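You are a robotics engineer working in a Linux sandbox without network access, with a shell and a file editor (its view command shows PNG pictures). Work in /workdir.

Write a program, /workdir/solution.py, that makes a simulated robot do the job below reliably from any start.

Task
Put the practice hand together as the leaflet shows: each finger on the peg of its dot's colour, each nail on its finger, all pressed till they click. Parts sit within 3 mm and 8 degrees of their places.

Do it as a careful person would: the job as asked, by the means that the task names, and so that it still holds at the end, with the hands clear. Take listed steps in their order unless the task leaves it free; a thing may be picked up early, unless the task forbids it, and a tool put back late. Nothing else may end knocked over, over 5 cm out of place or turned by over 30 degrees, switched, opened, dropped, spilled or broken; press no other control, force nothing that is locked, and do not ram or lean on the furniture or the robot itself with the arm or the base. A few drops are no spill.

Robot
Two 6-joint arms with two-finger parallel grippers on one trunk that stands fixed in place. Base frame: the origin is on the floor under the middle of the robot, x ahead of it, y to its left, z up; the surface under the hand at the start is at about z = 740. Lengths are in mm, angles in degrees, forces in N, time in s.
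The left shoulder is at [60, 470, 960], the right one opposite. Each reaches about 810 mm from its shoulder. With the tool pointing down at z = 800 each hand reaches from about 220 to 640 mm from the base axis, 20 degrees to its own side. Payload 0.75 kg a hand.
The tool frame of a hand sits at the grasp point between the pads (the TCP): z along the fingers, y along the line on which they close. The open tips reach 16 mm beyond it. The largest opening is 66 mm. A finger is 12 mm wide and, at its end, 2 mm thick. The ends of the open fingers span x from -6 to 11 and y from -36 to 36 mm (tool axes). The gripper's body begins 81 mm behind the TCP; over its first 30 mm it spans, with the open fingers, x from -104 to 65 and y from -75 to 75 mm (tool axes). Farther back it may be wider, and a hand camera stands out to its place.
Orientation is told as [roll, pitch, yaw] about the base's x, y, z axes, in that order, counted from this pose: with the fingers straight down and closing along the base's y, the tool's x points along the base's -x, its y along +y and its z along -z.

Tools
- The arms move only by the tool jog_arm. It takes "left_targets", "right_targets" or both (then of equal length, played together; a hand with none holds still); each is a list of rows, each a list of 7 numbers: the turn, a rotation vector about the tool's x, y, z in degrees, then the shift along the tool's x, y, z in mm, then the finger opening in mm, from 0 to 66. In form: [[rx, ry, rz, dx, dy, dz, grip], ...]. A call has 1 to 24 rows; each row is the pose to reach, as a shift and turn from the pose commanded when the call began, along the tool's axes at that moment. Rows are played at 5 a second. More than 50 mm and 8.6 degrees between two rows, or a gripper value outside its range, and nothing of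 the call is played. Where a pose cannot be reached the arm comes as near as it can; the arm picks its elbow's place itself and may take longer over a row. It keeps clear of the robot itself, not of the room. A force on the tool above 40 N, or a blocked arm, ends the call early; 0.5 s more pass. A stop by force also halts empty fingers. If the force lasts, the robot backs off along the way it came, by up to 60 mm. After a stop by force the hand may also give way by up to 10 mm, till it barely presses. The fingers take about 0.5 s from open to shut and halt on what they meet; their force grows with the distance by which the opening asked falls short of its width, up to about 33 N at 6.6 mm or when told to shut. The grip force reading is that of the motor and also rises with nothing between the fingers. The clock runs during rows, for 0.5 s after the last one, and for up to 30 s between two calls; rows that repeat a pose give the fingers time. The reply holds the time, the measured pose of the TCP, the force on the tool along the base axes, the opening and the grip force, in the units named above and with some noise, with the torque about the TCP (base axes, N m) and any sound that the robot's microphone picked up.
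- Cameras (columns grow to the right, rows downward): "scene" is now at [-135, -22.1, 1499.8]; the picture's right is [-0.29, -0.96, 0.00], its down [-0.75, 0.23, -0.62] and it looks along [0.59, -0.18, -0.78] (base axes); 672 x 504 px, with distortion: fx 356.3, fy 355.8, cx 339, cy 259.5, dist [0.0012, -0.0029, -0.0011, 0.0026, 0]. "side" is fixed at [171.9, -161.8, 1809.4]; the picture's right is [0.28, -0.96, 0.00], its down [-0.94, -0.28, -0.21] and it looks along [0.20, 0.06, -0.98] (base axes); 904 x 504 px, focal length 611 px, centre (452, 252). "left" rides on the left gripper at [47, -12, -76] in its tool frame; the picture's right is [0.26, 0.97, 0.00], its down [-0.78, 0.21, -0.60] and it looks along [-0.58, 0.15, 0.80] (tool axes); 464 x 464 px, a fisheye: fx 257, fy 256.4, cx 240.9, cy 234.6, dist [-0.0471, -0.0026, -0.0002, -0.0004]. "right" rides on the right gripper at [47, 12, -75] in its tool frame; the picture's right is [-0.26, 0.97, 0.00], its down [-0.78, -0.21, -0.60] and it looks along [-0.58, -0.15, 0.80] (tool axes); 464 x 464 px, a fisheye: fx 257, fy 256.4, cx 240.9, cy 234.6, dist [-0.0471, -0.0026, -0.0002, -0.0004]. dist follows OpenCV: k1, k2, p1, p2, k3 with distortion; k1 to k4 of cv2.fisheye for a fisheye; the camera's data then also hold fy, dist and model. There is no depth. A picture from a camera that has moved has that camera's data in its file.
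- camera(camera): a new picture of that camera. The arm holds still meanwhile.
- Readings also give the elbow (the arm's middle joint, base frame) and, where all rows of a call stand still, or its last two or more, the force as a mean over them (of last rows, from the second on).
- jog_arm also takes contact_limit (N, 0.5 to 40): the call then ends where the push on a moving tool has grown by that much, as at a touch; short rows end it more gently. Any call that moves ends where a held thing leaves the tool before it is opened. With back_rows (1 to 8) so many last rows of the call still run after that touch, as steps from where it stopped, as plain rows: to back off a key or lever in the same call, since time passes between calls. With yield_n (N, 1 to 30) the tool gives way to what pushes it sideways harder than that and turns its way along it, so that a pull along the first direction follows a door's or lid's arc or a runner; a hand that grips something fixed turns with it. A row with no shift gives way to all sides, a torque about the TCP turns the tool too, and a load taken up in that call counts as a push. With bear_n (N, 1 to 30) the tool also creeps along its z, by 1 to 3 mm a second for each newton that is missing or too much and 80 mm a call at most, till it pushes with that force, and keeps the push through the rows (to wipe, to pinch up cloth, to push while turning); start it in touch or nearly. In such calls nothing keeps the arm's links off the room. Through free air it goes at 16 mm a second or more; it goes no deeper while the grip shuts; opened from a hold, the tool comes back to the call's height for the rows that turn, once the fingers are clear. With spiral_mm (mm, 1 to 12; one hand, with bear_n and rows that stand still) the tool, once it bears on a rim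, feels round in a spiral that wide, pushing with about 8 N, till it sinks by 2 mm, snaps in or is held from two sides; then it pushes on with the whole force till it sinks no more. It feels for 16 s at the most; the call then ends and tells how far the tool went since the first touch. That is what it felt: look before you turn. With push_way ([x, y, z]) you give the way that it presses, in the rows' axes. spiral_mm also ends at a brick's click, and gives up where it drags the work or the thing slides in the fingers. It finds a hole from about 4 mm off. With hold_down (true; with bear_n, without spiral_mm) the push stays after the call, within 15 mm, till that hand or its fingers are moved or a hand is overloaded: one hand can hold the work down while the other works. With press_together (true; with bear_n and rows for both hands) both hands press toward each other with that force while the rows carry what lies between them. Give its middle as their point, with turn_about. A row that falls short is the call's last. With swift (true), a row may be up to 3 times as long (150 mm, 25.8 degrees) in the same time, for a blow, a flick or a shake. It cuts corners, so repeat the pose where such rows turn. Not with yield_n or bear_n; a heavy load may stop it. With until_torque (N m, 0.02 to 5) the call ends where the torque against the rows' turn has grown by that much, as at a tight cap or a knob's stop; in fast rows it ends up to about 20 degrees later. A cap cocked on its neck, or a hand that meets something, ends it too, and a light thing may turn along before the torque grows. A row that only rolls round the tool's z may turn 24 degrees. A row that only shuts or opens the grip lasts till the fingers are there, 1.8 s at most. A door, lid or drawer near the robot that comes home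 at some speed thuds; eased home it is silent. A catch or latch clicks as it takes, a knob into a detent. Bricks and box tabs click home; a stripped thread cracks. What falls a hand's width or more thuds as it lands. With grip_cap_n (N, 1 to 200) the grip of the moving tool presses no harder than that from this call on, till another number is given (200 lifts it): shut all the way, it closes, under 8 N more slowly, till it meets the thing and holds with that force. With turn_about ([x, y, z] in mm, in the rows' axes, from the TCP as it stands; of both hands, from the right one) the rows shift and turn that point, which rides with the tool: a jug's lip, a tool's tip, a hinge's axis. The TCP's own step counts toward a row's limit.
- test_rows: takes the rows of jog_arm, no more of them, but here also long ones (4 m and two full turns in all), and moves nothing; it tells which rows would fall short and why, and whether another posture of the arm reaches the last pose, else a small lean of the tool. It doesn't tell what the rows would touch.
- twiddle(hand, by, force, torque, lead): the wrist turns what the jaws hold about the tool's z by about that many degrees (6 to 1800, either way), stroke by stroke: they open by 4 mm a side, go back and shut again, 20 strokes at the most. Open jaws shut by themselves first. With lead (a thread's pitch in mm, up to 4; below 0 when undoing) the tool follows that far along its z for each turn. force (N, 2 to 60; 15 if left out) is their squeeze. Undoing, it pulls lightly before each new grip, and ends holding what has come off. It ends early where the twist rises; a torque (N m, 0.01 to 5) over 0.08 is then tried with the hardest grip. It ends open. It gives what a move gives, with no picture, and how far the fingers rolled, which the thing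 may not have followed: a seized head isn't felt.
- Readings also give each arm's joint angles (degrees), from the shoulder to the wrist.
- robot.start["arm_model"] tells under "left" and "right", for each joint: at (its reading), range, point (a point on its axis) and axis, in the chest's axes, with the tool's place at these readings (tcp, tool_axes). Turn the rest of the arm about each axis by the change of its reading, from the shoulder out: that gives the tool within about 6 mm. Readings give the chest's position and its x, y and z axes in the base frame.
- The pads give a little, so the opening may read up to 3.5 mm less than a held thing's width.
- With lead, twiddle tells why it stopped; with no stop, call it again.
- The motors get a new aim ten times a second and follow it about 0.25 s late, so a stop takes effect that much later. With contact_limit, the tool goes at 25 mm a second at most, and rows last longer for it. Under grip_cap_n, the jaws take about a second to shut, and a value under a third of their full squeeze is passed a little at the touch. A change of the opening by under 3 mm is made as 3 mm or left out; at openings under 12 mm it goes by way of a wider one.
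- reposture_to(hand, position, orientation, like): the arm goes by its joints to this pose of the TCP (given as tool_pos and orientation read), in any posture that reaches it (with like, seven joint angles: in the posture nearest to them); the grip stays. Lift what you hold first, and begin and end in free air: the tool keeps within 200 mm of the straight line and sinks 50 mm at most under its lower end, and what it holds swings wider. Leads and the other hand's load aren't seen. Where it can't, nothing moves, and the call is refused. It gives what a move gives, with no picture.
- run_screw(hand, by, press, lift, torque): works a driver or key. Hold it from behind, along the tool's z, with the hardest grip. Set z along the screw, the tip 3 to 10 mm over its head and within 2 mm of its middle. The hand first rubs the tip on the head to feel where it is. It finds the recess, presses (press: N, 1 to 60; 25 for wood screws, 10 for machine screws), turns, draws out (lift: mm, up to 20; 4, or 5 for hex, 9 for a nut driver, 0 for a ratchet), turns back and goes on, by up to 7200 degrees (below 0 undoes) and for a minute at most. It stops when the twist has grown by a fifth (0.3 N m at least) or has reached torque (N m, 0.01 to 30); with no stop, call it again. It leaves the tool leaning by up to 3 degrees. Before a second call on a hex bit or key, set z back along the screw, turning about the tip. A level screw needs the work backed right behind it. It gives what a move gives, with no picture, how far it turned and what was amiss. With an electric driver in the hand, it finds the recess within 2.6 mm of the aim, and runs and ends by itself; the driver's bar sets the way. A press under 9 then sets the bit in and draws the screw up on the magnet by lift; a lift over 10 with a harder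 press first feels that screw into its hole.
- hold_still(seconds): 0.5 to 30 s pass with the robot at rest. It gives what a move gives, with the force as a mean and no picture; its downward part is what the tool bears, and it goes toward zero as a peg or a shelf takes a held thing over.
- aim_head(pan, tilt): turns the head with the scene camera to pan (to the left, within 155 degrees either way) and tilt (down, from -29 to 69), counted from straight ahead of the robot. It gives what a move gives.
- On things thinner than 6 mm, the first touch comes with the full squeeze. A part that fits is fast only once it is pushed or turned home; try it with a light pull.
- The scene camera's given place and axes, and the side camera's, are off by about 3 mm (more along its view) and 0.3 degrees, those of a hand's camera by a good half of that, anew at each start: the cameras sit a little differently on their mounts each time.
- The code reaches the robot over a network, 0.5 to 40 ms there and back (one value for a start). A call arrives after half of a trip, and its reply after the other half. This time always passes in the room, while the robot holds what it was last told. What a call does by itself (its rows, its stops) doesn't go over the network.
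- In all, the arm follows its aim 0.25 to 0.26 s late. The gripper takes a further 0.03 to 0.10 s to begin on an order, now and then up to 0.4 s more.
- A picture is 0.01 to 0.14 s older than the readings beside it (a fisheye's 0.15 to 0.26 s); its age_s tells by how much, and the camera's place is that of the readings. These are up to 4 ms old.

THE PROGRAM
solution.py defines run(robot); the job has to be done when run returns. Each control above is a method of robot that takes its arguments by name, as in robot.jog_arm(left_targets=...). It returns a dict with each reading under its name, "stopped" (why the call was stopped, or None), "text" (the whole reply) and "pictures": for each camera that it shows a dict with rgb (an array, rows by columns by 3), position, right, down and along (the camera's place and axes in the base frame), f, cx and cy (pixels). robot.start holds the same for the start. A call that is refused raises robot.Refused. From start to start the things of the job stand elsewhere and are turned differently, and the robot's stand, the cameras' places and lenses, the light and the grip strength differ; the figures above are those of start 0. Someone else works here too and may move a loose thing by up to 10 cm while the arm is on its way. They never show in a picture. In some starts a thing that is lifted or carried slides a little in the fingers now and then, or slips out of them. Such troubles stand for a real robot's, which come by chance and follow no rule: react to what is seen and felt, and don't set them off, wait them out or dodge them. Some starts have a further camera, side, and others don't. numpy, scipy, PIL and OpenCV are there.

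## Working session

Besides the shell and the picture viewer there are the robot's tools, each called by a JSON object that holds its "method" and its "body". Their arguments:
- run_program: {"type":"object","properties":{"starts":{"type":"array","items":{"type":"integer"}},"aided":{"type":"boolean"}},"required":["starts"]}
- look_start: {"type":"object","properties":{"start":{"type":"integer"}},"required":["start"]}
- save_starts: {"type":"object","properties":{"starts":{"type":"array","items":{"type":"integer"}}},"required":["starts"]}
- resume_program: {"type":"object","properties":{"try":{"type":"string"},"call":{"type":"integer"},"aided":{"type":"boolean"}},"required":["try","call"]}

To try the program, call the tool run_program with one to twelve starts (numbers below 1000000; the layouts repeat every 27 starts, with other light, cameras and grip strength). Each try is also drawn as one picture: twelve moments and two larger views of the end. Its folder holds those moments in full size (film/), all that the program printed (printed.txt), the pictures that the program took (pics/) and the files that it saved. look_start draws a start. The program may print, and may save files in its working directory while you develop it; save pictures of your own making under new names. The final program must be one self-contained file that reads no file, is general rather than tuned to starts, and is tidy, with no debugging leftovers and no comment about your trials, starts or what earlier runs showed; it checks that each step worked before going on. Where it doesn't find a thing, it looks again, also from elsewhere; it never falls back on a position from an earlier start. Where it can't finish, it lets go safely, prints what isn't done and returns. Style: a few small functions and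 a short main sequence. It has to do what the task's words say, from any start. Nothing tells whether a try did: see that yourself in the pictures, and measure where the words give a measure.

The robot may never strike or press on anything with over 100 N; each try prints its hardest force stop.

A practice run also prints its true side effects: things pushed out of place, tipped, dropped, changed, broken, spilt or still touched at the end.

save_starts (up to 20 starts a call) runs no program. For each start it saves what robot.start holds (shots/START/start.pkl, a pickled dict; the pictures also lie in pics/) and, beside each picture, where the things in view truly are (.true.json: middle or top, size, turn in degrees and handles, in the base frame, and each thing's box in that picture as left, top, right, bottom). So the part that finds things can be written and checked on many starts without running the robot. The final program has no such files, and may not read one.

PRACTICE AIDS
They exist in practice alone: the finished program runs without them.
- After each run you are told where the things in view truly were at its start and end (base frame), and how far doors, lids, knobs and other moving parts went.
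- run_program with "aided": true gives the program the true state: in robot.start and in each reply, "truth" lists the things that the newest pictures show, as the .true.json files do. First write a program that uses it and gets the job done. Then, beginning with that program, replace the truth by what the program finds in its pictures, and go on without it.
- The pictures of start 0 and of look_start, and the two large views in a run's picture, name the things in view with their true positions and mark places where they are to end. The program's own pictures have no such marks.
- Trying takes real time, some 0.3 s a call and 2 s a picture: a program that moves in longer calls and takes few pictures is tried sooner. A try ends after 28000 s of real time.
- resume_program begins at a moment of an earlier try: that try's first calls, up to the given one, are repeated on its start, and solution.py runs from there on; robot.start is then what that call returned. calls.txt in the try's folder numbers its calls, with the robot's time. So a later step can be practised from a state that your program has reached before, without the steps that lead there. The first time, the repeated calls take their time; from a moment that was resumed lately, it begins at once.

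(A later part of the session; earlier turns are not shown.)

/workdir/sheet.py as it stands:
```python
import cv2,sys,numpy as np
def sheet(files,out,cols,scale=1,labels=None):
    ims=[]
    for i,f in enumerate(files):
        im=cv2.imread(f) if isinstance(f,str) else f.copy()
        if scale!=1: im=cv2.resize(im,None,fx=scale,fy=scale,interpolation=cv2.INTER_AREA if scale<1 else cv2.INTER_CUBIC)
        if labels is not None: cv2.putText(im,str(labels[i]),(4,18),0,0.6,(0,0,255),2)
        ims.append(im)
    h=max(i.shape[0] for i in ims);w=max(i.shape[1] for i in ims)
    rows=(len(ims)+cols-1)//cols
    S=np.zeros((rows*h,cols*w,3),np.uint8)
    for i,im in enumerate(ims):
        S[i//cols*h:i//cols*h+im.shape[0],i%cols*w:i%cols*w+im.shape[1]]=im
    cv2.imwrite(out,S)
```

```bash
cd /workdir; cat e_bench.py; cat dev.py build.sh lg.sh
```

```text
# --------------------------------------------------------------- the bench

CRUISE = TABLE + 85
PLATFORM = (twist(0, 0, 700), (188, 700, 139))
GRIPPER = np.array([(x, side * y, z) for side in (1, -1) for x, y, z in
                    [(-104, 45, -85), (-40, 75, -85), (40, 75, -85), (65, 45, -85), (60, 24, -66), (-104, 45, -150)]])


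class Bench:
    """The two arms, and what is known of the things on the table."""

    def __init__(self, robot):
        self.link = Link(robot)
        self.right, self.left = Arm(self.link, "right"), Arm(self.link, "left")
        self.base = self.holder = self.rack = self.leaflet = None
        self.loose, self.last_seen, self.mounted = [], {}, {}
        for arm in (self.right, self.left):
            view = arm.look()
            view.hiding = []
            tool, share = view.fit(jaw_shape(arm.width, -GREY), arm.pose, (2, 2, 2, .1, .1, .1), (14, 10, 6, 3, 2))
            if share > .5:
                arm.mount = inv(tool) @ view.pose

    def survey(self):
        """Find everything roughly with the head's camera, the arms out of its way."""
        self.park(self.left)
        self.park(self.right)
        for pan, tilt in ((-15, 52), (-30, 46), (0, 58)):
            self.link.call("aim_head", pan=pan, tilt=tilt)
            view = self.link.picture("scene")
            flat = flatten(view)
            flat /= np.median(flat[30:210, 200:550].mean(2))
            self.leaflet = leaflet_foot(flat.mean(2))
            flat[self.depth_behind_leaflet(GRID) > 0] = 1
            self.loose = skin_patches(flat * 100)
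            step, pose = rectangle(np.clip(2 * flat.max(2) - flat.min(2), .6, 1.6), 52, 210)
            self.holder = pose @ twist(z=29) if step > .12 else None
            pose = rectangle(-np.clip(flat.mean(2), .4, .9), 250, 250)[1]
            pose, share = view.fit(self.hand(), pose @ twist(z=PLATE), (6, 6, .1, .1, .1, 3), (3, 2, 2))
            if share > .6:
                self.base = level(pose)
                return
        raise Trouble("the hand's base is not to be seen")

    def depth_behind_leaflet(self, points):
        if self.leaflet is None:
            return np.full(points.shape[:-1], -np.inf)
        local = (points[..., :2] - self.leaflet[:2, 3]) @ self.leaflet[:2, :2]
        return np.where(np.abs(local[..., 1]) < 300 + local[..., 0].clip(0), local[..., 0], -np.inf)

    def hand(self):
        """The shape of the base with the parts that are on it by now."""
        return BASE + [piece for name, pose in self.mounted.items()
                       for piece in moved(SHAPES[name], pose, 1 + (name in NAILS))]

    def seat(self, name):
        """Where a part belongs; a nail's place follows its finger, which has some play on its peg."""
        if name in FINGERS:
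            return self.base @ SEATS[name]
        return self.base @ self.mounted[NAILS[name][0]] @ seat_on_finger(name)

    def free(self, points, but=None, margin=0):
        """Whether these points keep out of everything but the finger that lies at a given pose."""
        boxes = [PLATFORM, (self.base @ twist(z=-6), (130, 130, 10)), (self.base @ twist(50, 8), (82, 70, 46))]
        boxes += [(self.base @ SEATS[name] @ twist(-FINGERS[name][0] / 2), (50, 14, 26))
                  for name in self.mounted if name in FINGERS]
        boxes += [(middle, (length / 2 + 4, 15, 22)) for middle, length in self.loose
                  if but is None or norm(middle[:2, 3] - but[:2, 3]) > 30]
        if self.holder is not None:
            boxes.append((self.holder, (32, 112, 29)))
        if self.leaflet is not None:
            boxes.append((self.leaflet @ twist(ry=20) @ twist(90, 0, 130), (104, 226, 170)))
        return points[:, 2].min() > TABLE and not any(
            (np.abs(place(inv(pose), points)) < np.add(half, (margin, margin, 0))).all(1).any() for pose, half in boxes)

    def fits(self, tool, opening, but=None, margin=0):
        """Whether the gripper has room at a pose."""
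        points = np.vstack([piece.corners for piece in jaw_shape(opening)] + [GRIPPER])
        body = place(tool, GRIPPER)
        return body[:, 2].min() > TABLE + 10 and self.free(place(tool, points), but, margin)

    def aloft(self, arm, pose):
        """A pose near this one where the hand has room to turn, whatever it holds."""
        pose = twist(z=max(0, CRUISE - pose[2, 3])) @ pose
        if pose[2, 3] < 900:
            pose[0, 3] = max(pose[0, 3], 262)
        depth = self.depth_behind_leaflet(pose[:3, 3])
        if depth > -80:
            pose[:3, 3] -= self.leaflet[:3, 0] * (depth + 80)
        return arm.drawn_in(pose)

    def travel(self, arm, goal):
        ends = [(pose, self.aloft(arm, pose)) for pose in (arm.pose, goal)]
        arm.move(goal, last=2, via=[above for pose, above in ends if norm(above - pose) > 3])

    def park(self, arm):
        spot = twist(230, arm.shoulder[1] * 1.55, 1040) @ DOWN
        if norm(arm.pose[:3, 3] - spot[:3, 3]) > 40:
            self.travel(arm, spot)

    def use(self, arm):
        """Get an arm ready for work, the other one out of its way."""
        self.park(self.left if arm is self.right else self.right)
        if not arm.calibrated:
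            self.calibrate(arm)
        return arm

    def lookout(self, arm, target, height=120, swing=0, back=80):
        """A pose in reach from which the hand camera sees a point on the table."""
        spot = target[:2] - twist(rz=swing)[:2, :2] @ unit(target[:2] - arm.shoulder[:2]) * back
        spot = self.aloft(arm, twist(*spot, TABLE + height) @ DOWN)[:3, 3]
        return twist(*spot, rz=np.degrees(np.arctan2(*(target[:2] - spot[:2])[::-1]))) @ DOWN

    def calibrate(self, arm):
        """Find the errors of an arm's joint readings by looking at the base from several sides."""
        seen, prior = [], np.r_[np.zeros(6), self.base[:2, 3], heading(self.base)]

        def base_of(x):
            return twist(*x[6:8], TABLE + PLATE, rz=x[8])

        def misfit(x):
            misses = [untwist(inv(base_of(x)) @ arm.forward(q + x[:6]) @ arm.mount @ base) for q, base in seen]
            return np.r_[(x - prior) / (1, 1, 1, 4, 4, 4, 4, 4, 1), np.ravel(misses / np.repeat([.5, .15], 3))]

        x = prior
        for height, swing, lean in ((130, -25, twist()), (90, 15, twist(rz=15)), (90, -80, twist(rz=-15)),
                                    (90, -25, twist(ry=12))):
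            self.travel(arm, arm.drawn_in(self.lookout(arm, self.base[:3, 3], height, swing, 65) @ lean))
            view = arm.look()
            guess = view.search(self.hand(), base_of(x), 12 if seen else 39, (-8, -4, 0, 4, 8), 3)
            found, share = view.fit(self.hand(), guess, (10, 10, 10, 4, 4, 6), (14, 10, 8, 5, 3, 2, 2))
            if share < .65:
                raise Trouble("the base is not where it was")
            seen.append((arm.q, inv(view.pose) @ found))
            best = least_squares(misfit, x, loss="soft_l1")
            x = best.x
            arm.offset = x[:6]
        if np.abs(best.fun[9:]).max() > 8:
            raise Trouble("the views of the base do not agree")
        arm.calibrated, self.base = True, base_of(x)




import pickle, time, sys, traceback
np.set_printoptions(precision=2, suppress=True, linewidth=200)
LOG = []; STATE = dict(bench=None, calls=0, t0=time.time())
def overlay(view, items, s=2):
    im = cv2.resize(np.clip(view.image, 0, 255).astype(np.uint8)[..., ::-1], None, fx=s, fy=s, interpolation=cv2.INTER_CUBIC)
    for pixels in items:
        for u in pixels:
            cv2.circle(im, tuple(int(v) for v in ((u + .5) * s - .5) * 16), 12, (0, 255, 255), -1, cv2.LINE_AA, 4)
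    return np.ascontiguousarray(im[::-1, ::-1]) if view.fisheye else im
def log(*a):
    print(*a, file=STATE['file']); STATE['file'].flush()
def shape_name(shape):
    return 'base' if shape[0] is BASE[0] else next((n for n, s in SHAPES.items() if s is shape), 'other')
_fit = View.fit
def fit(self, shape, guess, doubt, reaches=(6, 4, 3, 2, 2)):
    pose, share = _fit(self, shape, guess, doubt, reaches)
    who = sys._getframe(1).f_code.co_name
    if not hasattr(self, 'number'):
        self.number = len(LOG); self.marks = []
        LOG.append(dict(tag=who, view={k: v for k, v in self.__dict__.items() if k not in ('hiding', 'marks', 'image')}, fits=[], mounted=dict(STATE['bench'].mounted) if STATE['bench'] else {}, tool=getattr(self, 'tool', None)))
        LOG[-1]['view']['image'] = np.clip(self.image.round(), 0, 255).astype(np.uint8)
    e = LOG[self.number]
    e['fits'].append((who, shape_name(shape), guess, pose, share))
    px = self.outline(shape, pose)[1]
    if share > .3: self.marks.append(px)
    cv2.imwrite(f"ov_{self.number:03d}_{e['tag']}.jpg", overlay(self, self.marks))
    log(f'   [{self.number}] {who} {shape_name(shape)} {share:.2f} n{len(px)}', untwist(inv(guess) @ pose))
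    return pose, share
View.fit = fit
_look = Arm.look
def look(self):
    v = _look(self); v.tool = (self.name, self.pose, self.width, self.q, self.offset, self.mount); return v
Arm.look = look
_call = Link.call
def call(self, control, **kw):
    r = _call(self, control, **kw)
    STATE['calls'] += 1; STATE['clock'] = r.get('clock', STATE.get('clock'))
    if r.get('truth'): STATE['truth'] = r['truth']
    f = sys._getframe(1); chain = []
    while f and len(chain) < 5: chain.append(f.f_code.co_name); f = f.f_back
    extra = [l for l in r['text'].split('\n') if not l.startswith(('left_', 'right_', 'chest', 'head ', 'clock', 'right joints', 'left joints', 'stops so')) and l.strip() and 'picture' not in l]
    if extra and control != 'camera' or 'heard' in r['text'] or 'press' in chain or 'feel' in chain:
        n = 'left' if 'left_targets' in kw else 'right'
        log('      ', STATE['calls'], [c for c in chain if c not in ('jog', 'play', 'g')][:2], r.get(n + '_tool_pos'), 'F', r.get(n + '_force'), 'w', r.get(n + '_gripper_width'), [e[:100] for e in extra] or '')
    return r
Link.call = call
_sight = sight
def sight(*a):
    r = _sight(*a); log('      miss', r, 'hold', untwist(inv(a[0].right.hold) @ DOWN @ twist(-PAD_X, 0, -TIP_Z))); return r
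_terr = Trouble.__init__
def terr(self, *a): _terr(self, *a); log('TROUBLE', *a, 'call', STATE['calls'])
Trouble.__init__ = terr
def traced(f):
    def g(*a, **k):
        names = [x for x in a if isinstance(x, str)] + [x.name for x in a if isinstance(x, Arm)]
        b = STATE['bench']
        log(f.__name__, *names, 'call', STATE['calls'], 'clock', STATE.get('clock'), 'real', round(time.time() - STATE['t0']))
        if f.__name__ == 'assemble' and not STATE.get('resumed'): checkpoint(a[1])
        r = f(*a, **k)
        if f.__name__ == 'plan_relay': log('   plan', r[0].name, untwist(r[1] @ DOWN), r[3], untwist(r[4]))
        if f.__name__ == 'locate_finger': log('   at', untwist(r))
        if f.__name__ == 'take_hold': log('   width', a[0].width, 'off', untwist(a[0].hold @ a[2]))
        if f.__name__ == 'is_in_place':
            log('   ->', r, 'clicks', b.link.clicks, 'of', len(b.mounted), [(t['name'], t['centre'], t['yaw'], t['tilt']) for t in STATE.get('truth', []) if a[1] in t['name'] or 'base' in t['name']])
        return r
    g.__name__ = f.__name__
    return g
def checkpoint(name):
    b = STATE['bench']
    d = {k: v for k, v in b.__dict__.items() if k not in ('link', 'right', 'left')}
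    arms = {n: {k: v for k, v in getattr(b, n).__dict__.items() if k not in ('link', 'reply')} for n in ('right', 'left')}
    pickle.dump((d, arms, STATE['calls'], b.link.clicks), open(f'state_{name}.pkl', 'wb'))
def revive(robot, path):
    d, arms, STATE['calls'], clicks = pickle.load(open(path, 'rb'))
    b = Bench.__new__(Bench); b.__dict__.update(d); b.link = Link(robot); b.link.clicks = clicks
    for n, s in arms.items():
        A = Arm.__new__(Arm); A.__dict__.update(s); A.link = b.link; A.reply = robot.start; setattr(b, n, A)
    STATE['bench'] = b
    return b
for _n in 'locate_finger take_hold pick_finger plan_relay relay fetch_finger fetch_nail lower_into_place let_go press_home is_in_place assemble'.split():
    if _n in globals(): globals()[_n] = traced(globals()[_n])
Bench.calibrate = traced(Bench.calibrate)
_init = Bench.__init__
def init(self, robot):
    _init(self, robot); STATE['bench'] = self
Bench.__init__ = init
_run = run
def run(robot):
    STATE['file'] = open('log.txt', 'w')
    try:
        (main if 'main' in globals() else _run)(robot)
    except BaseException:
        log(traceback.format_exc()); raise
    finally:
        pickle.dump(LOG, open('log.pkl', 'wb'))
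#!/bin/bash
cat a_geo.py b_see.py c_arm.py d_find.py e_bench.py f_job.py "$@" > solution.py
python3 -c "import solution"
#!/bin/bash
# usage: lg.sh rundir from-part [to-part]
awk -v a="assemble $2 " -v b="assemble ${3:-zzz} " 'index($0,a)==1{p=1} index($0,b)==1{p=0} p' $1/log.txt | cut -c1-${W:-150}
```

```bash
cd /workdir; ls runs | tail -20; for d in runs/029_*; do echo == $d; grep -E "TROUBLE|   -> " $d/log.txt | cut -c1-60 | awk '{printf "%s | ", $0} END {print ""}' | sed 's/\[([^|]*|/|/g'; done
```

```text
023_start43
023_start47
023_start50
024_start0
024_start47
025_start0
025_start43
025_start47
025_start5
026_start0
027_start0
028_start0
029_start100
029_start101
029_start102
029_start103
029_start104
029_start105
029_start106
029_start107
== runs/029_start100
   -> True clicks 1 of 1 |    -> True clicks 2 of 2 |    -> True clicks 3 of 3 |    -> True clicks 4 of 4 |    -> True clicks 5 of 5 |    -> True clicks 6 of 6 |    -> True clicks 7 of 7 |    -> True clicks 8 of 8 |    -> True clicks 9 of 9 |    -> True clicks 10 of 10 | 
== runs/029_start101
   -> True clicks 1 of 1 |    -> True clicks 2 of 2 |    -> True clicks 3 of 3 |    -> True clicks 4 of 4 |    -> True clicks 5 of 5 |    -> True clicks 6 of 6 | TROUBLE the part is not where it was in the jaws call 420 |    -> True clicks 7 of 7 |    -> True clicks 8 of 8 |    -> True clicks 9 of 9 |    -> True clicks 10 of 10 | 
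== runs/029_start102
   -> True clicks 1 of 1 |    -> True clicks 2 of 2 |    -> True clicks 3 of 3 |    -> True clicks 4 of 4 |    -> True clicks 5 of 5 |    -> True clicks 6 of 6 |    -> True clicks 7 of 7 |    -> True clicks 8 of 8 |    -> True clicks 9 of 9 |    -> True clicks 10 of 10 | 
== runs/029_start103
TROUBLE the thumb finger is not where it was call 51 | TROUBLE the thumb finger is not where it was call 64 |    -> True clicks 1 of 1 |    -> True clicks 2 of 2 |    -> True clicks 3 of 3 |    -> True clicks 4 of 4 |    -> True clicks 5 of 5 |    -> True clicks 6 of 6 |    -> True clicks 7 of 7 |    -> True clicks 8 of 8 |    -> True clicks 9 of 9 |    -> True clicks 10 of 10 | 
== runs/029_start104
   -> True clicks 1 of 1 | TROUBLE the index finger is not where it was call 105 |    -> True clicks 2 of 2 |    -> True clicks 3 of 3 |    -> True clicks 4 of 4 |    -> True clicks 5 of 5 |    -> True clicks 6 of 6 |    -> True clicks 7 of 7 |    -> True clicks 8 of 8 |    -> True clicks 9 of 9 |    -> True clicks 10 of 10 | 
== runs/029_start105
   -> True clicks 1 of 1 |    -> True clicks 2 of 2 |    -> True clicks 3 of 3 | TROUBLE the ring finger is not where it was call 220 |    -> True clicks 4 of 4 |    -> True clicks 5 of 5 |    -> True clicks 6 of 6 |    -> True clicks 7 of 7 |    -> True clicks 8 of 8 |    -> True clicks 9 of 9 |    -> True clicks 10 of 10 | 
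== runs/029_start106
   -> True clicks 1 of 1 |    -> True clicks 2 of 2 |    -> True clicks 3 of 3 |    -> True clicks 4 of 4 |    -> True clicks 5 of 5 |    -> True clicks 6 of 6 |    -> True clicks 7 of 7 |    -> True clicks 8 of 8 |    -> True clicks 9 of 9 |    -> True clicks 10 of 10 | 
== runs/029_start107
   -> True clicks 1 of 1 |    -> True clicks 2 of 2 |    -> True clicks 3 of 3 |    -> True clicks 4 of 4 |    -> True clicks 5 of 5 |    -> True clicks 6 of 6 |    -> True clicks 7 of 7 |    -> True clicks 8 of 8 |    -> True clicks 9 of 9 |    -> True clicks 10 of 10 | 
```

```bash
cd /workdir; for d in runs/029_*; do echo == $d; grep -E "heard" $d/log.txt | cut -c1-190; done
```

```text
== runs/029_start100
       88 ['press', 'press_home'] [443.6, -133.7, 787.2] F [1.4, 0.3, 37.6] w 0.0 ['heard: snap']
       162 ['press', 'press_home'] [391.6, -172.0, 787.2] F [2.3, 1.6, 31.7] w 0.0 ['heard: snap']
       229 ['press', 'press_home'] [387.2, -196.9, 787.2] F [1.7, 0.5, 32.2] w 0.0 ['heard: snap']
       302 ['press', 'press_home'] [388.7, -222.9, 787.1] F [-1.2, -2.0, 23.3] w 0.0 ['heard: snap']
       385 ['press', 'press_home'] [396.9, -248.3, 787.2] F [-0.2, -0.9, 15.1] w 0.0 ['heard: snap']
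       437 ['press', 'press_home'] [321.6, -191.6, 786.1] F [-1.5, -0.6, 29.6] w 0.0 ['heard: snap']
       495 ['press', 'press_home'] [343.8, -152.6, 786.4] F [-2.2, -2.5, 20.5] w 0.0 ['heard: snap']
       547 ['move', 'press_home'] [422.9, -103.4, 788.1] F [-3.1, -1.8, 3.8] w 0.0 ['heard: pop']
       549 ['press', 'press_home'] [423.5, -102.5, 786.7] F [-2.7, -3.0, 18.0] w 0.0 ['heard: snap']
       551 ['move', 'rise'] [424.7, -102.7, 794.8] F [0.8, 1.1, -2.8] w 0.0 ['heard: snap']
       595 ['press', 'press_home'] [360.8, -267.5, 786.5] F [1.9, -0.3, 10.5] w 0.0 ['heard: snap']
       641 ['press', 'press_home'] [333.0, -234.8, 786.4] F [-3.0, -2.3, 16.0] w 0.0 ['heard: snap']
== runs/029_start101
       66 ['press', 'press_home'] [445.5, -282.5, 786.2] F [0.1, 0.0, 30.2] w 0.0 ['heard: snap']
       146 ['press', 'press_home'] [393.5, -319.5, 786.1] F [3.0, -0.4, 31.0] w 0.0 ['heard: snap']
       188 ['press', 'press_home'] [388.7, -346.2, 786.1] F [3.2, 0.4, 17.8] w 0.0 ['heard: snap']
       252 ['press', 'press_home'] [388.6, -372.9, 786.0] F [-3.4, -1.6, 33.2] w 0.0 ['heard: snap']
       353 ['press', 'press_home'] [399.8, -397.6, 786.0] F [2.3, -0.2, 17.9] w 0.0 ['heard: snap']
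       397 ['press', 'press_home'] [323.7, -343.4, 785.3] F [0.1, -1.0, 15.2] w 0.0 ['heard: snap']
       453 ['press', 'press_home'] [344.7, -301.4, 785.3] F [0.7, 0.4, 13.2] w 0.0 ['heard: snap']
       485 ['move', 'lower_into_place'] [427.2, -251.8, 785.7] F [-2.1, -1.3, 11.3] w 17.7 ['heard: pop']
       487 ['feel', 'lower_into_place'] [426.3, -251.3, 781.0] F [1.3, 0.5, 5.7] w 17.7 ['the right tool went since the first touch: [-0.7, 0.3, -4.6]', 'heard: snap', 'stopped in row 3 (rig
       498 ['press', 'press_home'] [425.8, -251.2, 785.1] F [0.1, -0.6, 22.6] w 0.0 ['heard: snap']
       551 ['press', 'press_home'] [362.4, -417.9, 784.9] F [0.1, -0.3, 28.8] w 0.0 ['heard: snap']
       594 ['press', 'press_home'] [335.5, -384.0, 785.0] F [0.1, 0.0, 17.1] w 0.0 ['heard: snap']
== runs/029_start102
       92 ['press', 'press_home'] [442.6, -81.4, 787.7] F [-4.1, -5.0, 34.9] w 0.0 ['heard: snap']
       162 ['press', 'press_home'] [391.1, -116.9, 787.8] F [1.2, 1.2, 31.7] w 0.0 ['heard: snap']
       229 ['press', 'press_home'] [386.1, -143.3, 787.6] F [0.4, 0.7, 30.6] w 0.0 ['heard: snap']
       304 ['press', 'press_home'] [388.1, -168.8, 787.6] F [2.7, 2.1, 29.6] w 0.0 ['heard: snap']
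       377 ['press', 'press_home'] [396.9, -193.4, 787.5] F [3.1, 2.5, 17.0] w 0.0 ['heard: snap']
       435 ['press', 'press_home'] [322.1, -137.9, 787.0] F [-1.4, -0.5, 31.6] w 0.0 ['heard: snap']
       477 ['press', 'press_home'] [341.3, -100.1, 787.2] F [-0.7, -0.5, 24.2] w 0.0 ['heard: snap']
       523 ['press', 'press_home'] [423.7, -47.8, 787.2] F [-0.5, -0.8, 22.6] w 0.0 ['heard: snap']
       564 ['press', 'press_home'] [359.4, -214.8, 786.2] F [-1.6, -1.9, 23.6] w 0.0 ['heard: snap']
       612 ['press', 'press_home'] [332.3, -179.7, 786.8] F [0.0, 0.7, 28.5] w 0.0 ['heard: snap']
== runs/029_start103
       139 ['press', 'press_home'] [545.2, -186.3, 786.7] F [3.8, 2.3, 37.5] w 0.0 ['heard: snap']
       211 ['press', 'press_home'] [492.9, -222.1, 786.7] F [-1.2, -0.2, 20.5] w 0.0 ['heard: snap']
       258 ['press', 'press_home'] [488.0, -248.4, 786.6] F [0.8, 0.2, 26.1] w 0.0 ['heard: snap']
       321 ['press', 'press_home'] [490.5, -275.2, 786.8] F [1.4, 0.3, 26.4] w 0.0 ['heard: snap']
       390 ['press', 'press_home'] [499.8, -298.9, 786.9] F [-0.4, -1.2, 26.2] w 0.0 ['heard: snap']
       437 ['press', 'press_home'] [423.6, -243.6, 785.8] F [0.0, 0.9, 16.3] w 0.0 ['heard: snap']
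       474 ['press', 'press_home'] [443.8, -204.1, 785.7] F [3.6, 2.0, 20.4] w 0.0 ['heard: snap']
       524 ['press', 'press_home'] [525.5, -153.8, 785.8] F [1.8, 0.7, 25.9] w 0.0 ['heard: snap']
       562 ['press', 'press_home'] [462.4, -319.7, 785.7] F [2.7, 1.2, 15.5] w 0.0 ['heard: snap']
       601 ['press', 'press_home'] [433.6, -287.0, 785.6] F [-0.4, -0.5, 26.3] w 0.0 ['heard: snap']
== runs/029_start104
       87 ['press', 'press_home'] [448.7, -188.8, 785.4] F [-2.5, -2.7, 23.8] w 0.0 ['heard: snap']
       183 ['press', 'press_home'] [397.3, -226.0, 785.5] F [-1.3, -2.1, 27.0] w 0.0 ['heard: snap']
       227 ['press', 'press_home'] [389.8, -249.7, 785.5] F [0.8, 1.2, 16.1] w 0.0 ['heard: snap']
       293 ['press', 'press_home'] [391.5, -277.0, 786.0] F [-0.7, -1.3, 23.4] w 0.0 ['heard: snap']
       377 ['press', 'press_home'] [400.2, -300.2, 786.3] F [0.6, -0.4, 22.6] w 0.0 ['heard: snap']
       426 ['press', 'press_home'] [327.7, -248.2, 784.6] F [1.0, 0.7, 15.7] w 0.0 ['heard: snap']
       467 ['press', 'press_home'] [347.0, -208.5, 784.5] F [0.1, -1.3, 25.8] w 0.0 ['heard: snap']
       513 ['move', 'lower_into_place'] [427.6, -155.7, 781.1] F [-3.4, -2.7, 2.6] w 17.8 ['heard: pop']
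       514 ['move', 'lower_into_place'] [427.6, -156.0, 779.5] F [-0.6, -0.5, 4.7] w 17.8 ['heard: snap']
       523 ['press', 'press_home'] [428.2, -157.7, 783.7] F [0.0, -0.5, 19.3] w 0.0 ['heard: snap']
       565 ['press', 'press_home'] [363.9, -323.6, 785.0] F [1.2, 0.0, 29.0] w 0.0 ['heard: snap']
       612 ['press', 'press_home'] [335.7, -289.2, 785.1] F [0.0, -0.8, 28.2] w 0.0 ['heard: snap']
== runs/029_start105
       98 ['press', 'press_home'] [495.1, -236.5, 787.7] F [1.0, -0.3, 30.1] w 0.0 ['heard: snap']
       143 ['press', 'press_home'] [442.5, -275.4, 787.6] F [2.0, 0.1, 20.8] w 0.0 ['heard: snap']
       190 ['press', 'press_home'] [437.3, -299.9, 787.4] F [1.1, 0.9, 15.6] w 0.0 ['heard: snap']
       265 ['press', 'press_home'] [439.3, -325.6, 787.5] F [1.9, 0.4, 30.8] w 0.0 ['heard: snap']
       360 ['press', 'press_home'] [448.1, -350.7, 787.4] F [3.4, 0.8, 17.2] w 0.0 ['heard: snap']
       409 ['press', 'press_home'] [374.7, -295.6, 786.2] F [0.6, 0.9, 29.9] w 0.0 ['heard: snap']
       453 ['press', 'press_home'] [393.6, -256.7, 786.1] F [-2.5, -1.1, 21.3] w 0.0 ['heard: snap']
       504 ['press', 'press_home'] [475.8, -205.8, 786.6] F [-4.2, -3.2, 18.9] w 0.0 ['heard: snap']
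       547 ['press', 'press_home'] [412.2, -372.0, 786.2] F [-2.4, -0.7, 27.9] w 0.0 ['heard: snap']
       595 ['press', 'press_home'] [383.2, -337.6, 786.2] F [2.8, 1.1, 26.8] w 0.0 ['heard: snap']
== runs/029_start106
       87 ['press', 'press_home'] [494.2, -230.6, 786.2] F [-1.9, -2.4, 27.5] w 0.0 ['heard: snap']
       167 ['press', 'press_home'] [441.7, -268.6, 786.2] F [-1.8, -1.5, 24.5] w 0.0 ['heard: snap']
       233 ['press', 'press_home'] [437.1, -293.6, 786.5] F [-2.0, -0.7, 19.6] w 0.0 ['heard: snap']
       306 ['press', 'press_home'] [438.6, -320.1, 786.2] F [2.2, 1.5, 26.5] w 0.0 ['heard: snap']
       353 ['press', 'press_home'] [450.2, -345.3, 786.2] F [2.4, 0.9, 20.8] w 0.0 ['heard: snap']
       397 ['press', 'press_home'] [373.8, -290.1, 785.4] F [-0.7, -0.5, 19.5] w 0.0 ['heard: snap']
       452 ['press', 'press_home'] [393.4, -248.5, 785.2] F [-1.7, -1.0, 26.1] w 0.0 ['heard: snap']
       498 ['press', 'press_home'] [475.4, -198.9, 785.4] F [-5.1, -2.8, 28.0] w 0.0 ['heard: snap']
       558 ['press', 'press_home'] [410.7, -365.9, 784.9] F [-5.1, -1.5, 20.7] w 0.0 ['heard: snap']
       600 ['press', 'press_home'] [384.6, -332.2, 785.3] F [1.1, 0.8, 19.9] w 0.0 ['heard: snap']
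== runs/029_start107
       92 ['press', 'press_home'] [495.3, -133.8, 785.7] F [1.1, -0.4, 33.3] w 0.0 ['heard: snap']
       153 ['press', 'press_home'] [443.4, -170.1, 785.8] F [0.9, -1.4, 22.0] w 0.0 ['heard: snap']
       203 ['press', 'press_home'] [436.2, -198.7, 786.2] F [1.1, 0.8, 33.8] w 0.0 ['heard: snap']
       276 ['press', 'press_home'] [437.8, -225.0, 786.0] F [1.0, 0.7, 24.5] w 0.0 ['heard: snap']
       344 ['press', 'press_home'] [447.4, -247.8, 785.9] F [-0.5, -0.8, 21.9] w 0.0 ['heard: snap']
       394 ['press', 'press_home'] [373.9, -193.3, 785.0] F [-2.6, -4.0, 34.0] w 0.0 ['heard: snap']
       450 ['press', 'press_home'] [394.9, -152.6, 785.0] F [2.2, 1.7, 18.2] w 0.0 ['heard: snap']
       503 ['feel', 'lower_into_place'] [474.5, -102.2, 781.3] F [-1.9, -1.0, 3.9] w 17.7 ['the right tool went since the first touch: [-0.3, -0.3, -5.1]', 'heard: pop', 'stopped in row 3 (r
       505 ['open', 'let_go'] [475.4, -102.5, 781.3] F [-1.9, -0.6, 0.9] w 21.8 ['heard: snap']
       512 ['press', 'press_home'] [475.3, -100.6, 785.0] F [-3.7, -2.5, 14.6] w 0.0 ['heard: snap']
       557 ['press', 'press_home'] [411.4, -268.1, 784.9] F [-3.0, -1.8, 17.8] w 0.0 ['heard: snap']
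       603 ['press', 'press_home'] [382.0, -235.4, 784.9] F [-2.9, -1.4, 23.0] w 0.0 ['heard: snap']
```

```bash
cd /workdir; W=170 ./lg.sh runs/029_start101 pink red | head -70; echo; W=170 ./lg.sh runs/029_start103 thumb index | head -70
```

```text
assemble pink call 401 clock 718.9 real 557
fetch_nail pink call 401 clock 718.9 real 557
   [87] find_holder other 0.98 n249 [ 0.64 -0.18 -0.12 -0.35  0.04 -0.13]
   [88] find_holder other 0.99 n226 [-0.33  0.64  0.3  -0.04  0.06 -0.01]
   [89] find_holder other 1.00 n227 [ 0.55  0.35 -0.06 -0.11  0.06  0.05]
take_hold right call 407 clock 726.7 real 563
   width 14.9 off [-0.78  0.06 -0.48  0.22 -0.09 -0.37]
lower_into_place pink call 416 clock 745.8 real 575
   [90] sight pink 0.71 n34 [-0.11 -0.2   0.16  0.01 -1.59  0.06]
   [90] find_hand base 0.97 n407 [-0.59 -0.14  0.37 -0.02  0.02 -0.06]
   [90] find_hand base 0.97 n407 [-0.01 -0.    0.01  0.03  0.04 -0.  ]
   [90] find_play other 1.00 n53 [-0.01  0.1   0.   -0.    0.    0.24]
      miss [ 2.81 -4.32 42.7  -0.78 -2.07  0.09] hold [-1.74  0.24 -1.59  0.21  1.69 -0.44]
   [91] sight pink 0.47 n34 [-0.06  0.02  0.02 -0.01 -0.36 -0.05]
TROUBLE the part is not where it was in the jaws call 420
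   [92] survey base 0.92 n241 [-0.29 -1.12 -0.   -0.    0.02  0.09]
lower_into_place pink call 425 clock 758.5 real 587
   [93] sight pink 0.76 n34 [-0.17  0.15  0.16  0.   -1.64 -0.17]
   [93] find_hand base 0.95 n364 [ 0.35  0.68 -0.25 -0.02  0.04  0.32]
   [93] find_hand base 0.94 n364 [-0.   -0.   -0.01 -0.    0.03  0.  ]
   [93] find_play other 1.00 n40 [-0.09  0.07 -0.   -0.   -0.    0.2 ]
      miss [-5.96 -5.54 37.81 -0.79 -1.01 -1.19] hold [-1.62  0.09 -1.7   0.2   3.33 -0.27]
   [94] sight pink 0.65 n34 [-0.   -0.04  0.05 -0.   -0.41 -0.09]
   [94] find_hand base 0.96 n375 [ 0.39 -0.03  0.15 -0.1   0.03 -0.02]
   [94] find_play other 1.00 n50 [-0.02  0.06  0.01 -0.   -0.   -0.13]
      miss [-1.15 -2.78 22.22 -0.67 -0.37  0.13] hold [-1.63  0.12 -1.73  0.19  3.74 -0.18]
   [95] sight pink 0.71 n35 [-0.08  0.07  0.09 -0.03 -0.13 -0.18]
   [95] find_hand base 0.93 n367 [-0.17 -0.16  0.07 -0.06  0.04 -0.02]
   [95] find_play other 0.88 n48 [ 0.04  0.12  0.   -0.    0.    0.64]
      miss [-0.4   1.14 13.71 -0.04 -0.07 -0.81] hold [-1.56  0.05 -1.82  0.22  3.87  0.  ]
   [96] sight pink 0.71 n35 [ 0.03 -0.09  0.05 -0.02 -0.23 -0.17]
   [96] find_hand base 0.93 n375 [-0.   -0.23 -0.25 -0.15  0.02 -0.17]
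   [96] find_play other 0.83 n54 [ 0.07  0.08  0.01 -0.    0.    0.05]
      miss [-0.15 -0.13  9.64  0.2  -0.1  -0.09] hold [-1.6   0.13 -1.87  0.24  4.11  0.17]
       441 ['feel', 'lower_into_place'] [345.5, -301.8, 781.4] F [-1.7, -1.0, 5.4] w 14.9 ['the right tool went since the first touch: [-0.9, 0.0, -5.1]', 'stopped in row
   [97] sight pink 0.69 n35 [-0.05  0.04  0.06 -0.01  0.42 -0.05]
   [97] find_hand base 0.90 n378 [ 0.21  0.2  -0.06 -0.11 -0.    0.22]
   [97] find_play other 0.81 n54 [ 0.08  0.13  0.01 -0.    0.    0.13]
      miss [ 0.3   0.33  1.67  0.52 -0.21 -0.41] hold [-1.53  0.09 -1.94  0.25  3.68  0.22]
let_go pink right call 442 clock 791.4 real 619
press_home pink call 444 clock 795.8 real 622
       452 ['press', 'press_home'] [344.9, -301.0, 786.3] F [-2.6, -1.5, 15.0] w 0.0 
       453 ['press', 'press_home'] [344.7, -301.4, 785.3] F [0.7, 0.4, 13.2] w 0.0 ['heard: snap']
       454 ['press', 'press_home'] [343.9, -301.7, 785.4] F [0.7, 1.7, -1.0] w 0.0 
is_in_place pink call 455 clock 817.0 real 636
   [98] find_hand base 0.89 n462 [-0.25  0.07  0.42  0.13  0.08 -0.09]
   [98] find_hand base 0.89 n462 [-0.   -0.    0.    0.04  0.06  0.  ]
   [98] find_play other 0.87 n61 [0.01 0.13 0.   0.   0.   0.15]
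   [98] is_in_place pink 1.00 n40 [-0.2   0.17  0.34 -0.06 -0.03 -0.26]
   -> True clicks 7 of 7 [('pink false nail', [338.0, -301.0, 764.0], -91.0, 0), ('practice hand base', [420.0, -350.0, 766.0], -90.0, 0)]

assemble thumb call 2 clock None real 1
   [2] survey base 1.00 n130 [ 2.12  2.   -0.    0.    0.02  0.16]
fetch_finger thumb call 6 clock 10.9 real 7
locate_finger thumb call 6 clock 10.9 real 7
calibrate right call 6 clock 10.9 real 7
   [3] calibrate base 0.96 n415 [ 0.08  1.08 -0.3   1.49  0.9   1.7 ]
   [4] calibrate base 0.98 n465 [ 0.2   0.38 -0.43 -0.21  0.15 -0.  ]
   [5] calibrate base 0.98 n440 [ 1.07  1.03 -0.24  0.36 -0.18 -0.07]
   [6] calibrate base 0.98 n466 [-0.31 -0.59  0.07 -0.13  0.1   0.02]
   [7] locate_finger thumb 0.90 n70 [-0.58  0.5   0.16 -0.    0.    0.57]
   at [389.97  78.67 740.16   0.     0.   158.77]
relay thumb call 16 clock 28.4 real 21
plan_relay thumb call 16 clock 28.4 real 21
   plan left [-25.05   0.    19.3    0.     0.     0.  ] 30.0 [350.  30. 740.   0.   0.  90.]
calibrate left call 18 clock 35.0 real 24
   [8] calibrate base 0.96 n226 [-1.43  3.14  5.05 -0.49 -1.66  1.09]
   [9] calibrate base 0.98 n217 [-0.45  0.28 -0.44  0.04 -0.09 -0.06]
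   [10] calibrate base 0.99 n183 [ 1.09 -0.    0.49 -0.11  0.19 -0.17]
   [11] calibrate base 0.97 n228 [ 1.87 -0.01 -0.43  0.02  0.03  0.05]
pick_finger thumb left call 27 clock 47.4 real 34
   [12] pick_finger thumb 0.97 n116 [-0.04 -0.12 -0.03  0.    0.04  0.11]
   [13] pick_finger thumb 0.96 n140 [-0.54 -0.73  0.08 -0.02  0.11 -0.05]
take_hold left call 32 clock 56.4 real 39
   width 20.3 off [-0.05 -0.18  0.69  0.06 -0.06  0.24]
locate_finger thumb call 44 clock 86.2 real 60
   [14] locate_finger thumb 0.29 n34 [ 2.2  -1.54  0.06 -0.   -0.   -1.1 ]
   [14] locate_finger thumb 0.88 n25 [ 5.99  0.11 -0.33  0.   -0.   -1.74]
   at [ 424.73  -75.78  739.67   -0.     -0.   -118.3 ]
relay thumb call 48 clock 98.3 real 67
plan_relay thumb call 48 clock 98.3 real 67
   plan right [-31.65   0.    19.3    0.     0.   180.  ] 30.0 [410. -90. 740.   0.   0. -90.]
pick_finger thumb right call 48 clock 98.3 real 67
   [15] pick_finger thumb 0.37 n117 [-1.89 -1.8  -0.43 -0.   -0.   -2.6 ]
TROUBLE the thumb finger is not where it was call 51
   [16] survey base 1.00 n130 [ 2.13  1.98 -0.    0.01  0.02  0.13]
fetch_finger thumb call 57 clock 111.8 real 76
locate_finger thumb call 57 clock 111.8 real 76
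   [17] locate_finger thumb 0.39 n64 [-2.76  2.   -0.08 -0.   -0.    1.98]
   [17] locate_finger thumb 0.35 n63 [-2.27 -2.09  0.25  0.    0.01 -1.99]
   [18] locate_finger thumb 0.32 n31 [-0.2  -0.92 -0.11 -0.   -0.    0.91]
   [18] locate_finger thumb 0.87 n23 [ 7.67  1.34 -0.4   0.   -0.01 -0.43]
   at [ 424.4   -75.08  739.6    -0.     -0.   -118.73]
relay thumb call 61 clock 119.2 real 80
plan_relay thumb call 61 clock 119.2 real 80
   plan right [-31.65   0.    19.3    0.     0.   180.  ] 30.0 [410. -90. 740.   0.   0. -90.]
pick_finger thumb right call 61 clock 119.2 real 80
   [19] pick_finger thumb 0.35 n118 [-1.43  1.53 -0.99  0.   -0.01  2.03]
TROUBLE the thumb finger is not where it was call 64
   [20] survey base 1.00 n130 [ 2.1   0.02 -0.    0.    0.02  0.13]
fetch_finger thumb call 70 clock 132.9 real 88
locate_finger thumb call 70 clock 132.9 real 88
   [21] locate_finger thumb 0.39 n64 [-2.46  1.88 -0.43 -0.   -0.    1.04]
   [21] locate_finger thumb 0.37 n63 [-1.38  2.33  0.39  0.    0.01  2.43]
   [22] locate_finger thumb 0.15 n39 [-2.06  0.91 -0.26 -0.   -0.   -1.07]
   [22] locate_finger thumb 0.38 n37 [ 8.41  1.1  -1.14 -0.   -0.03  1.65]
   [22] locate_finger thumb 1.00 n67 [-1.44  0.1  -0.04 -0.01 -0.01 -0.3 ]
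   at [348.9   29.06 739.96   0.     0.    89.7 ]
pick_finger thumb right call 74 clock 140.3 real 93
   [23] pick_finger thumb 0.98 n121 [-0.65 -0.01  0.6   0.02  0.01 -0.15]
   [24] pick_finger thumb 0.99 n136 [-0.31 -0.23 -0.1   0.03  0.03 -0.03]
take_hold right call 79 clock 146.3 real 97
   width 20.3 off [-0.54  0.91 -0.13 -0.01 -0.15 -0.36]
lower_into_place thumb call 86 clock 159.9 real 105
   [25] sight thumb 0.67 n119 [-0.24 -0.57  0.1   0.7   0.7   0.  ]
   [25] find_hand base 0.97 n271 [ 1.54 -1.17 -0.23  0.03 -0.15  0.09]
   [25] find_hand base 0.97 n270 [ 0.22  0.    0.05  0.   -0.05  0.  ]
      miss [-0.43 -6.79 40.13  0.02  0.78 -0.1 ] hold [-28.39  -0.28   3.44  -0.7   -0.55  -0.36]
   [26] sight thumb 0.72 n120 [-0.01 -0.16 -0.03 -0.06  0.04 -0.17]
   [26] find_hand base 0.97 n252 [ 0.1   0.35 -0.21 -0.02 -0.18 -0.03]
      miss [ 1.94 -0.02 23.93  0.05  0.21 -0.32] hold [-28.38  -0.2    3.45  -0.64  -0.6   -0.18]
```

```bash
cd /workdir; W=170 ./lg.sh runs/029_start104 index middle | head -30; echo; W=170 ./lg.sh runs/029_start105 ring little | head -30; ls runs/029_start103 | grep -v ov_; cat ov.py zoom.py
```

```text
assemble index call 91 clock 160.2 real 115
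   [23] survey base 0.99 n148 [-0.05 -2.35  0.   -0.    0.01 -0.14]
fetch_finger index call 95 clock 167.4 real 119
locate_finger index call 95 clock 167.4 real 119
   [24] locate_finger index 0.62 n72 [-1.27 -0.14 -0.85 -0.03 -0.03  0.44]
   [24] locate_finger index 0.42 n71 [ 0.71 -2.02 -0.37  0.01  0.   -3.12]
   [25] locate_finger index 0.49 n71 [-3.   -0.6  -0.52  0.    0.01 -0.62]
   [25] locate_finger index 0.93 n70 [-1.25  0.16  0.01  0.02  0.02  0.74]
   at [457.67  37.06 740.01  -0.    -0.   -98.72]
relay index call 100 clock 177.3 real 126
plan_relay index call 100 clock 177.3 real 126
   plan left [-31.26   0.    19.3    0.     0.     0.  ] 30.0 [380.   0. 740.   0.   0.   0.]
pick_finger index left call 102 clock 183.9 real 129
   [26] pick_finger index 0.00 n123 [ 0.  0.  0.  0.  0. -0.]
TROUBLE the index finger is not where it was call 105
   [27] survey base 0.99 n148 [-0.05 -2.29  0.   -0.    0.01 -0.13]
fetch_finger index call 111 clock 199.6 real 139
locate_finger index call 111 clock 199.6 real 139
   [28] locate_finger index 0.72 n72 [ 0.55 -0.81 -1.05 -0.02 -0.02 -1.  ]
   [28] locate_finger index 0.40 n70 [-0.89  0.73 -0.11  0.    0.    0.52]
   [29] locate_finger index 0.52 n77 [-1.95 -1.23  0.69  0.    0.02 -1.72]
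   [29] locate_finger index 0.96 n77 [-1.42  0.14 -0.92  0.01 -0.03 -0.88]
   at [543.26  15.02 739.08   0.     0.   -83.76]
relay index call 118 clock 218.5 real 149
plan_relay index call 118 clock 218.5 real 149
   plan left [-60.09   0.    21.27   0.   -30.     0.  ] 30.0 [440. -90. 740.   0.   0. -90.]
pick_finger index left call 118 clock 218.5 real 149
   [30] pick_finger index 0.90 n92 [ 1.83  0.59 -1.24  0.03 -0.01  0.23]
   [31] pick_finger index 0.88 n100 [-0.18 -0.64 -0.28  0.02 -0.01 -0.02]
take_hold left call 123 clock 226.3 real 154

assemble ring call 194 clock 341.8 real 264
   [47] survey base 0.89 n169 [ 0.52 -0.82 -0.    0.01  0.02  0.11]
fetch_finger ring call 197 clock 347.8 real 267
locate_finger ring call 197 clock 347.8 real 267
   [48] locate_finger ring 0.97 n78 [-1.83 -0.18 -0.73 -0.01 -0.02 -0.05]
   at [487.46 209.46 739.27   0.     0.    19.74]
relay ring call 199 clock 352.7 real 270
plan_relay ring call 199 clock 352.7 real 270
   plan left [-33.56   0.    19.3    0.     0.     0.  ] 30.0 [350.  30. 740.   0.   0.  30.]
pick_finger ring left call 199 clock 352.7 real 270
   [49] pick_finger ring 1.00 n140 [ 0.7   0.74 -1.16 -0.03 -0.02  0.42]
   [50] pick_finger ring 1.00 n159 [ 0.58 -0.03  0.01 -0.04 -0.04 -0.07]
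take_hold left call 204 clock 359.7 real 274
   width 15.4 off [-0.55 -0.44 -0.29  0.21 -0.1   0.12]
locate_finger ring call 213 clock 379.9 real 289
   [51] locate_finger ring 1.00 n78 [-2.35 -0.15  0.33  0.   -0.02 -0.21]
   at [345.09  28.88 740.33   0.     0.    31.79]
pick_finger ring right call 217 clock 392.1 real 295
   [52] pick_finger ring 0.00 n131 [ 0.  0.  0.  0.  0. -0.]
TROUBLE the ring finger is not where it was call 220
   [53] survey base 0.91 n169 [ 0.44 -0.84 -0.    0.01  0.02  0.14]
fetch_finger ring call 226 clock 405.9 real 303
locate_finger ring call 226 clock 405.9 real 303
   [54] locate_finger ring 1.00 n84 [-2.24  0.21 -0.    0.01 -0.02  0.65]
   at [286.01  43.26 740.     0.     0.    34.34]
pick_finger ring right call 228 clock 411.7 real 306
   [55] pick_finger ring 1.00 n151 [-0.14 -0.13 -0.23 -0.06 -0.06 -0.24]
   [56] pick_finger ring 0.99 n171 [ 0.68  0.88 -0.26 -0.05 -0.09  0.02]
take_hold right call 233 clock 418.4 real 310
   width 16.7 off [ 0.26 -0.05 -0.63  0.01  0.15  0.22]
calls.txt
film
film.png
log.pkl
log.txt
pics
printed.txt
solution.py
state_index.pkl
state_little.pkl
state_middle.pkl
state_pink.pkl
state_purple.pkl
state_red.pkl
state_ring.pkl
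state_teal.pkl
state_thumb.pkl
state_white.pkl
import sys,glob
from sheet import sheet
f=sorted(glob.glob(sys.argv[1]+'/ov_*.jpg'))
if len(sys.argv)>2: f=[x for x in f if eval(sys.argv[2],dict(i=int(x.split('ov_')[1][:3]),t=x.split('ov_')[1][4:-4]))]
cols=int(sys.argv[3]) if len(sys.argv)>3 else 4
sheet(f,'view/a.png',cols,min(1,1800/cols/928),[x.split('ov_')[1][:-4] for x in f])
import sys,glob,cv2
from sheet import sheet
f=sorted(glob.glob(sys.argv[1]+'/ov_*.jpg'))
f=[x for x in f if eval(sys.argv[2],dict(i=int(x.split('ov_')[1][:3]),t=x.split('ov_')[1][4:-4]))]
x0,y0,x1,y1=eval(sys.argv[4]) if len(sys.argv)>4 else (300,280,600,680)
cols=int(sys.argv[3]);k=min(2,1800/cols/(x1-x0))
sheet([cv2.resize(cv2.imread(x)[y0:y1,x0:x1],None,fx=k,fy=k,interpolation=cv2.INTER_CUBIC) for x in f],'view/a.png',cols,1,[x.split('ov_')[1][:-4] for x in f])
```

```bash
cd /workdir; python3 ov.py runs/029_start103 'i in (14,15,17,18,21,22)' 3; cp view/a.png view/b.png; python3 zoom.py runs/029_start101 'i in (90,91,93,94,95,96)' 6 '(330,330,600,620)'
```

```text
(no output)
```

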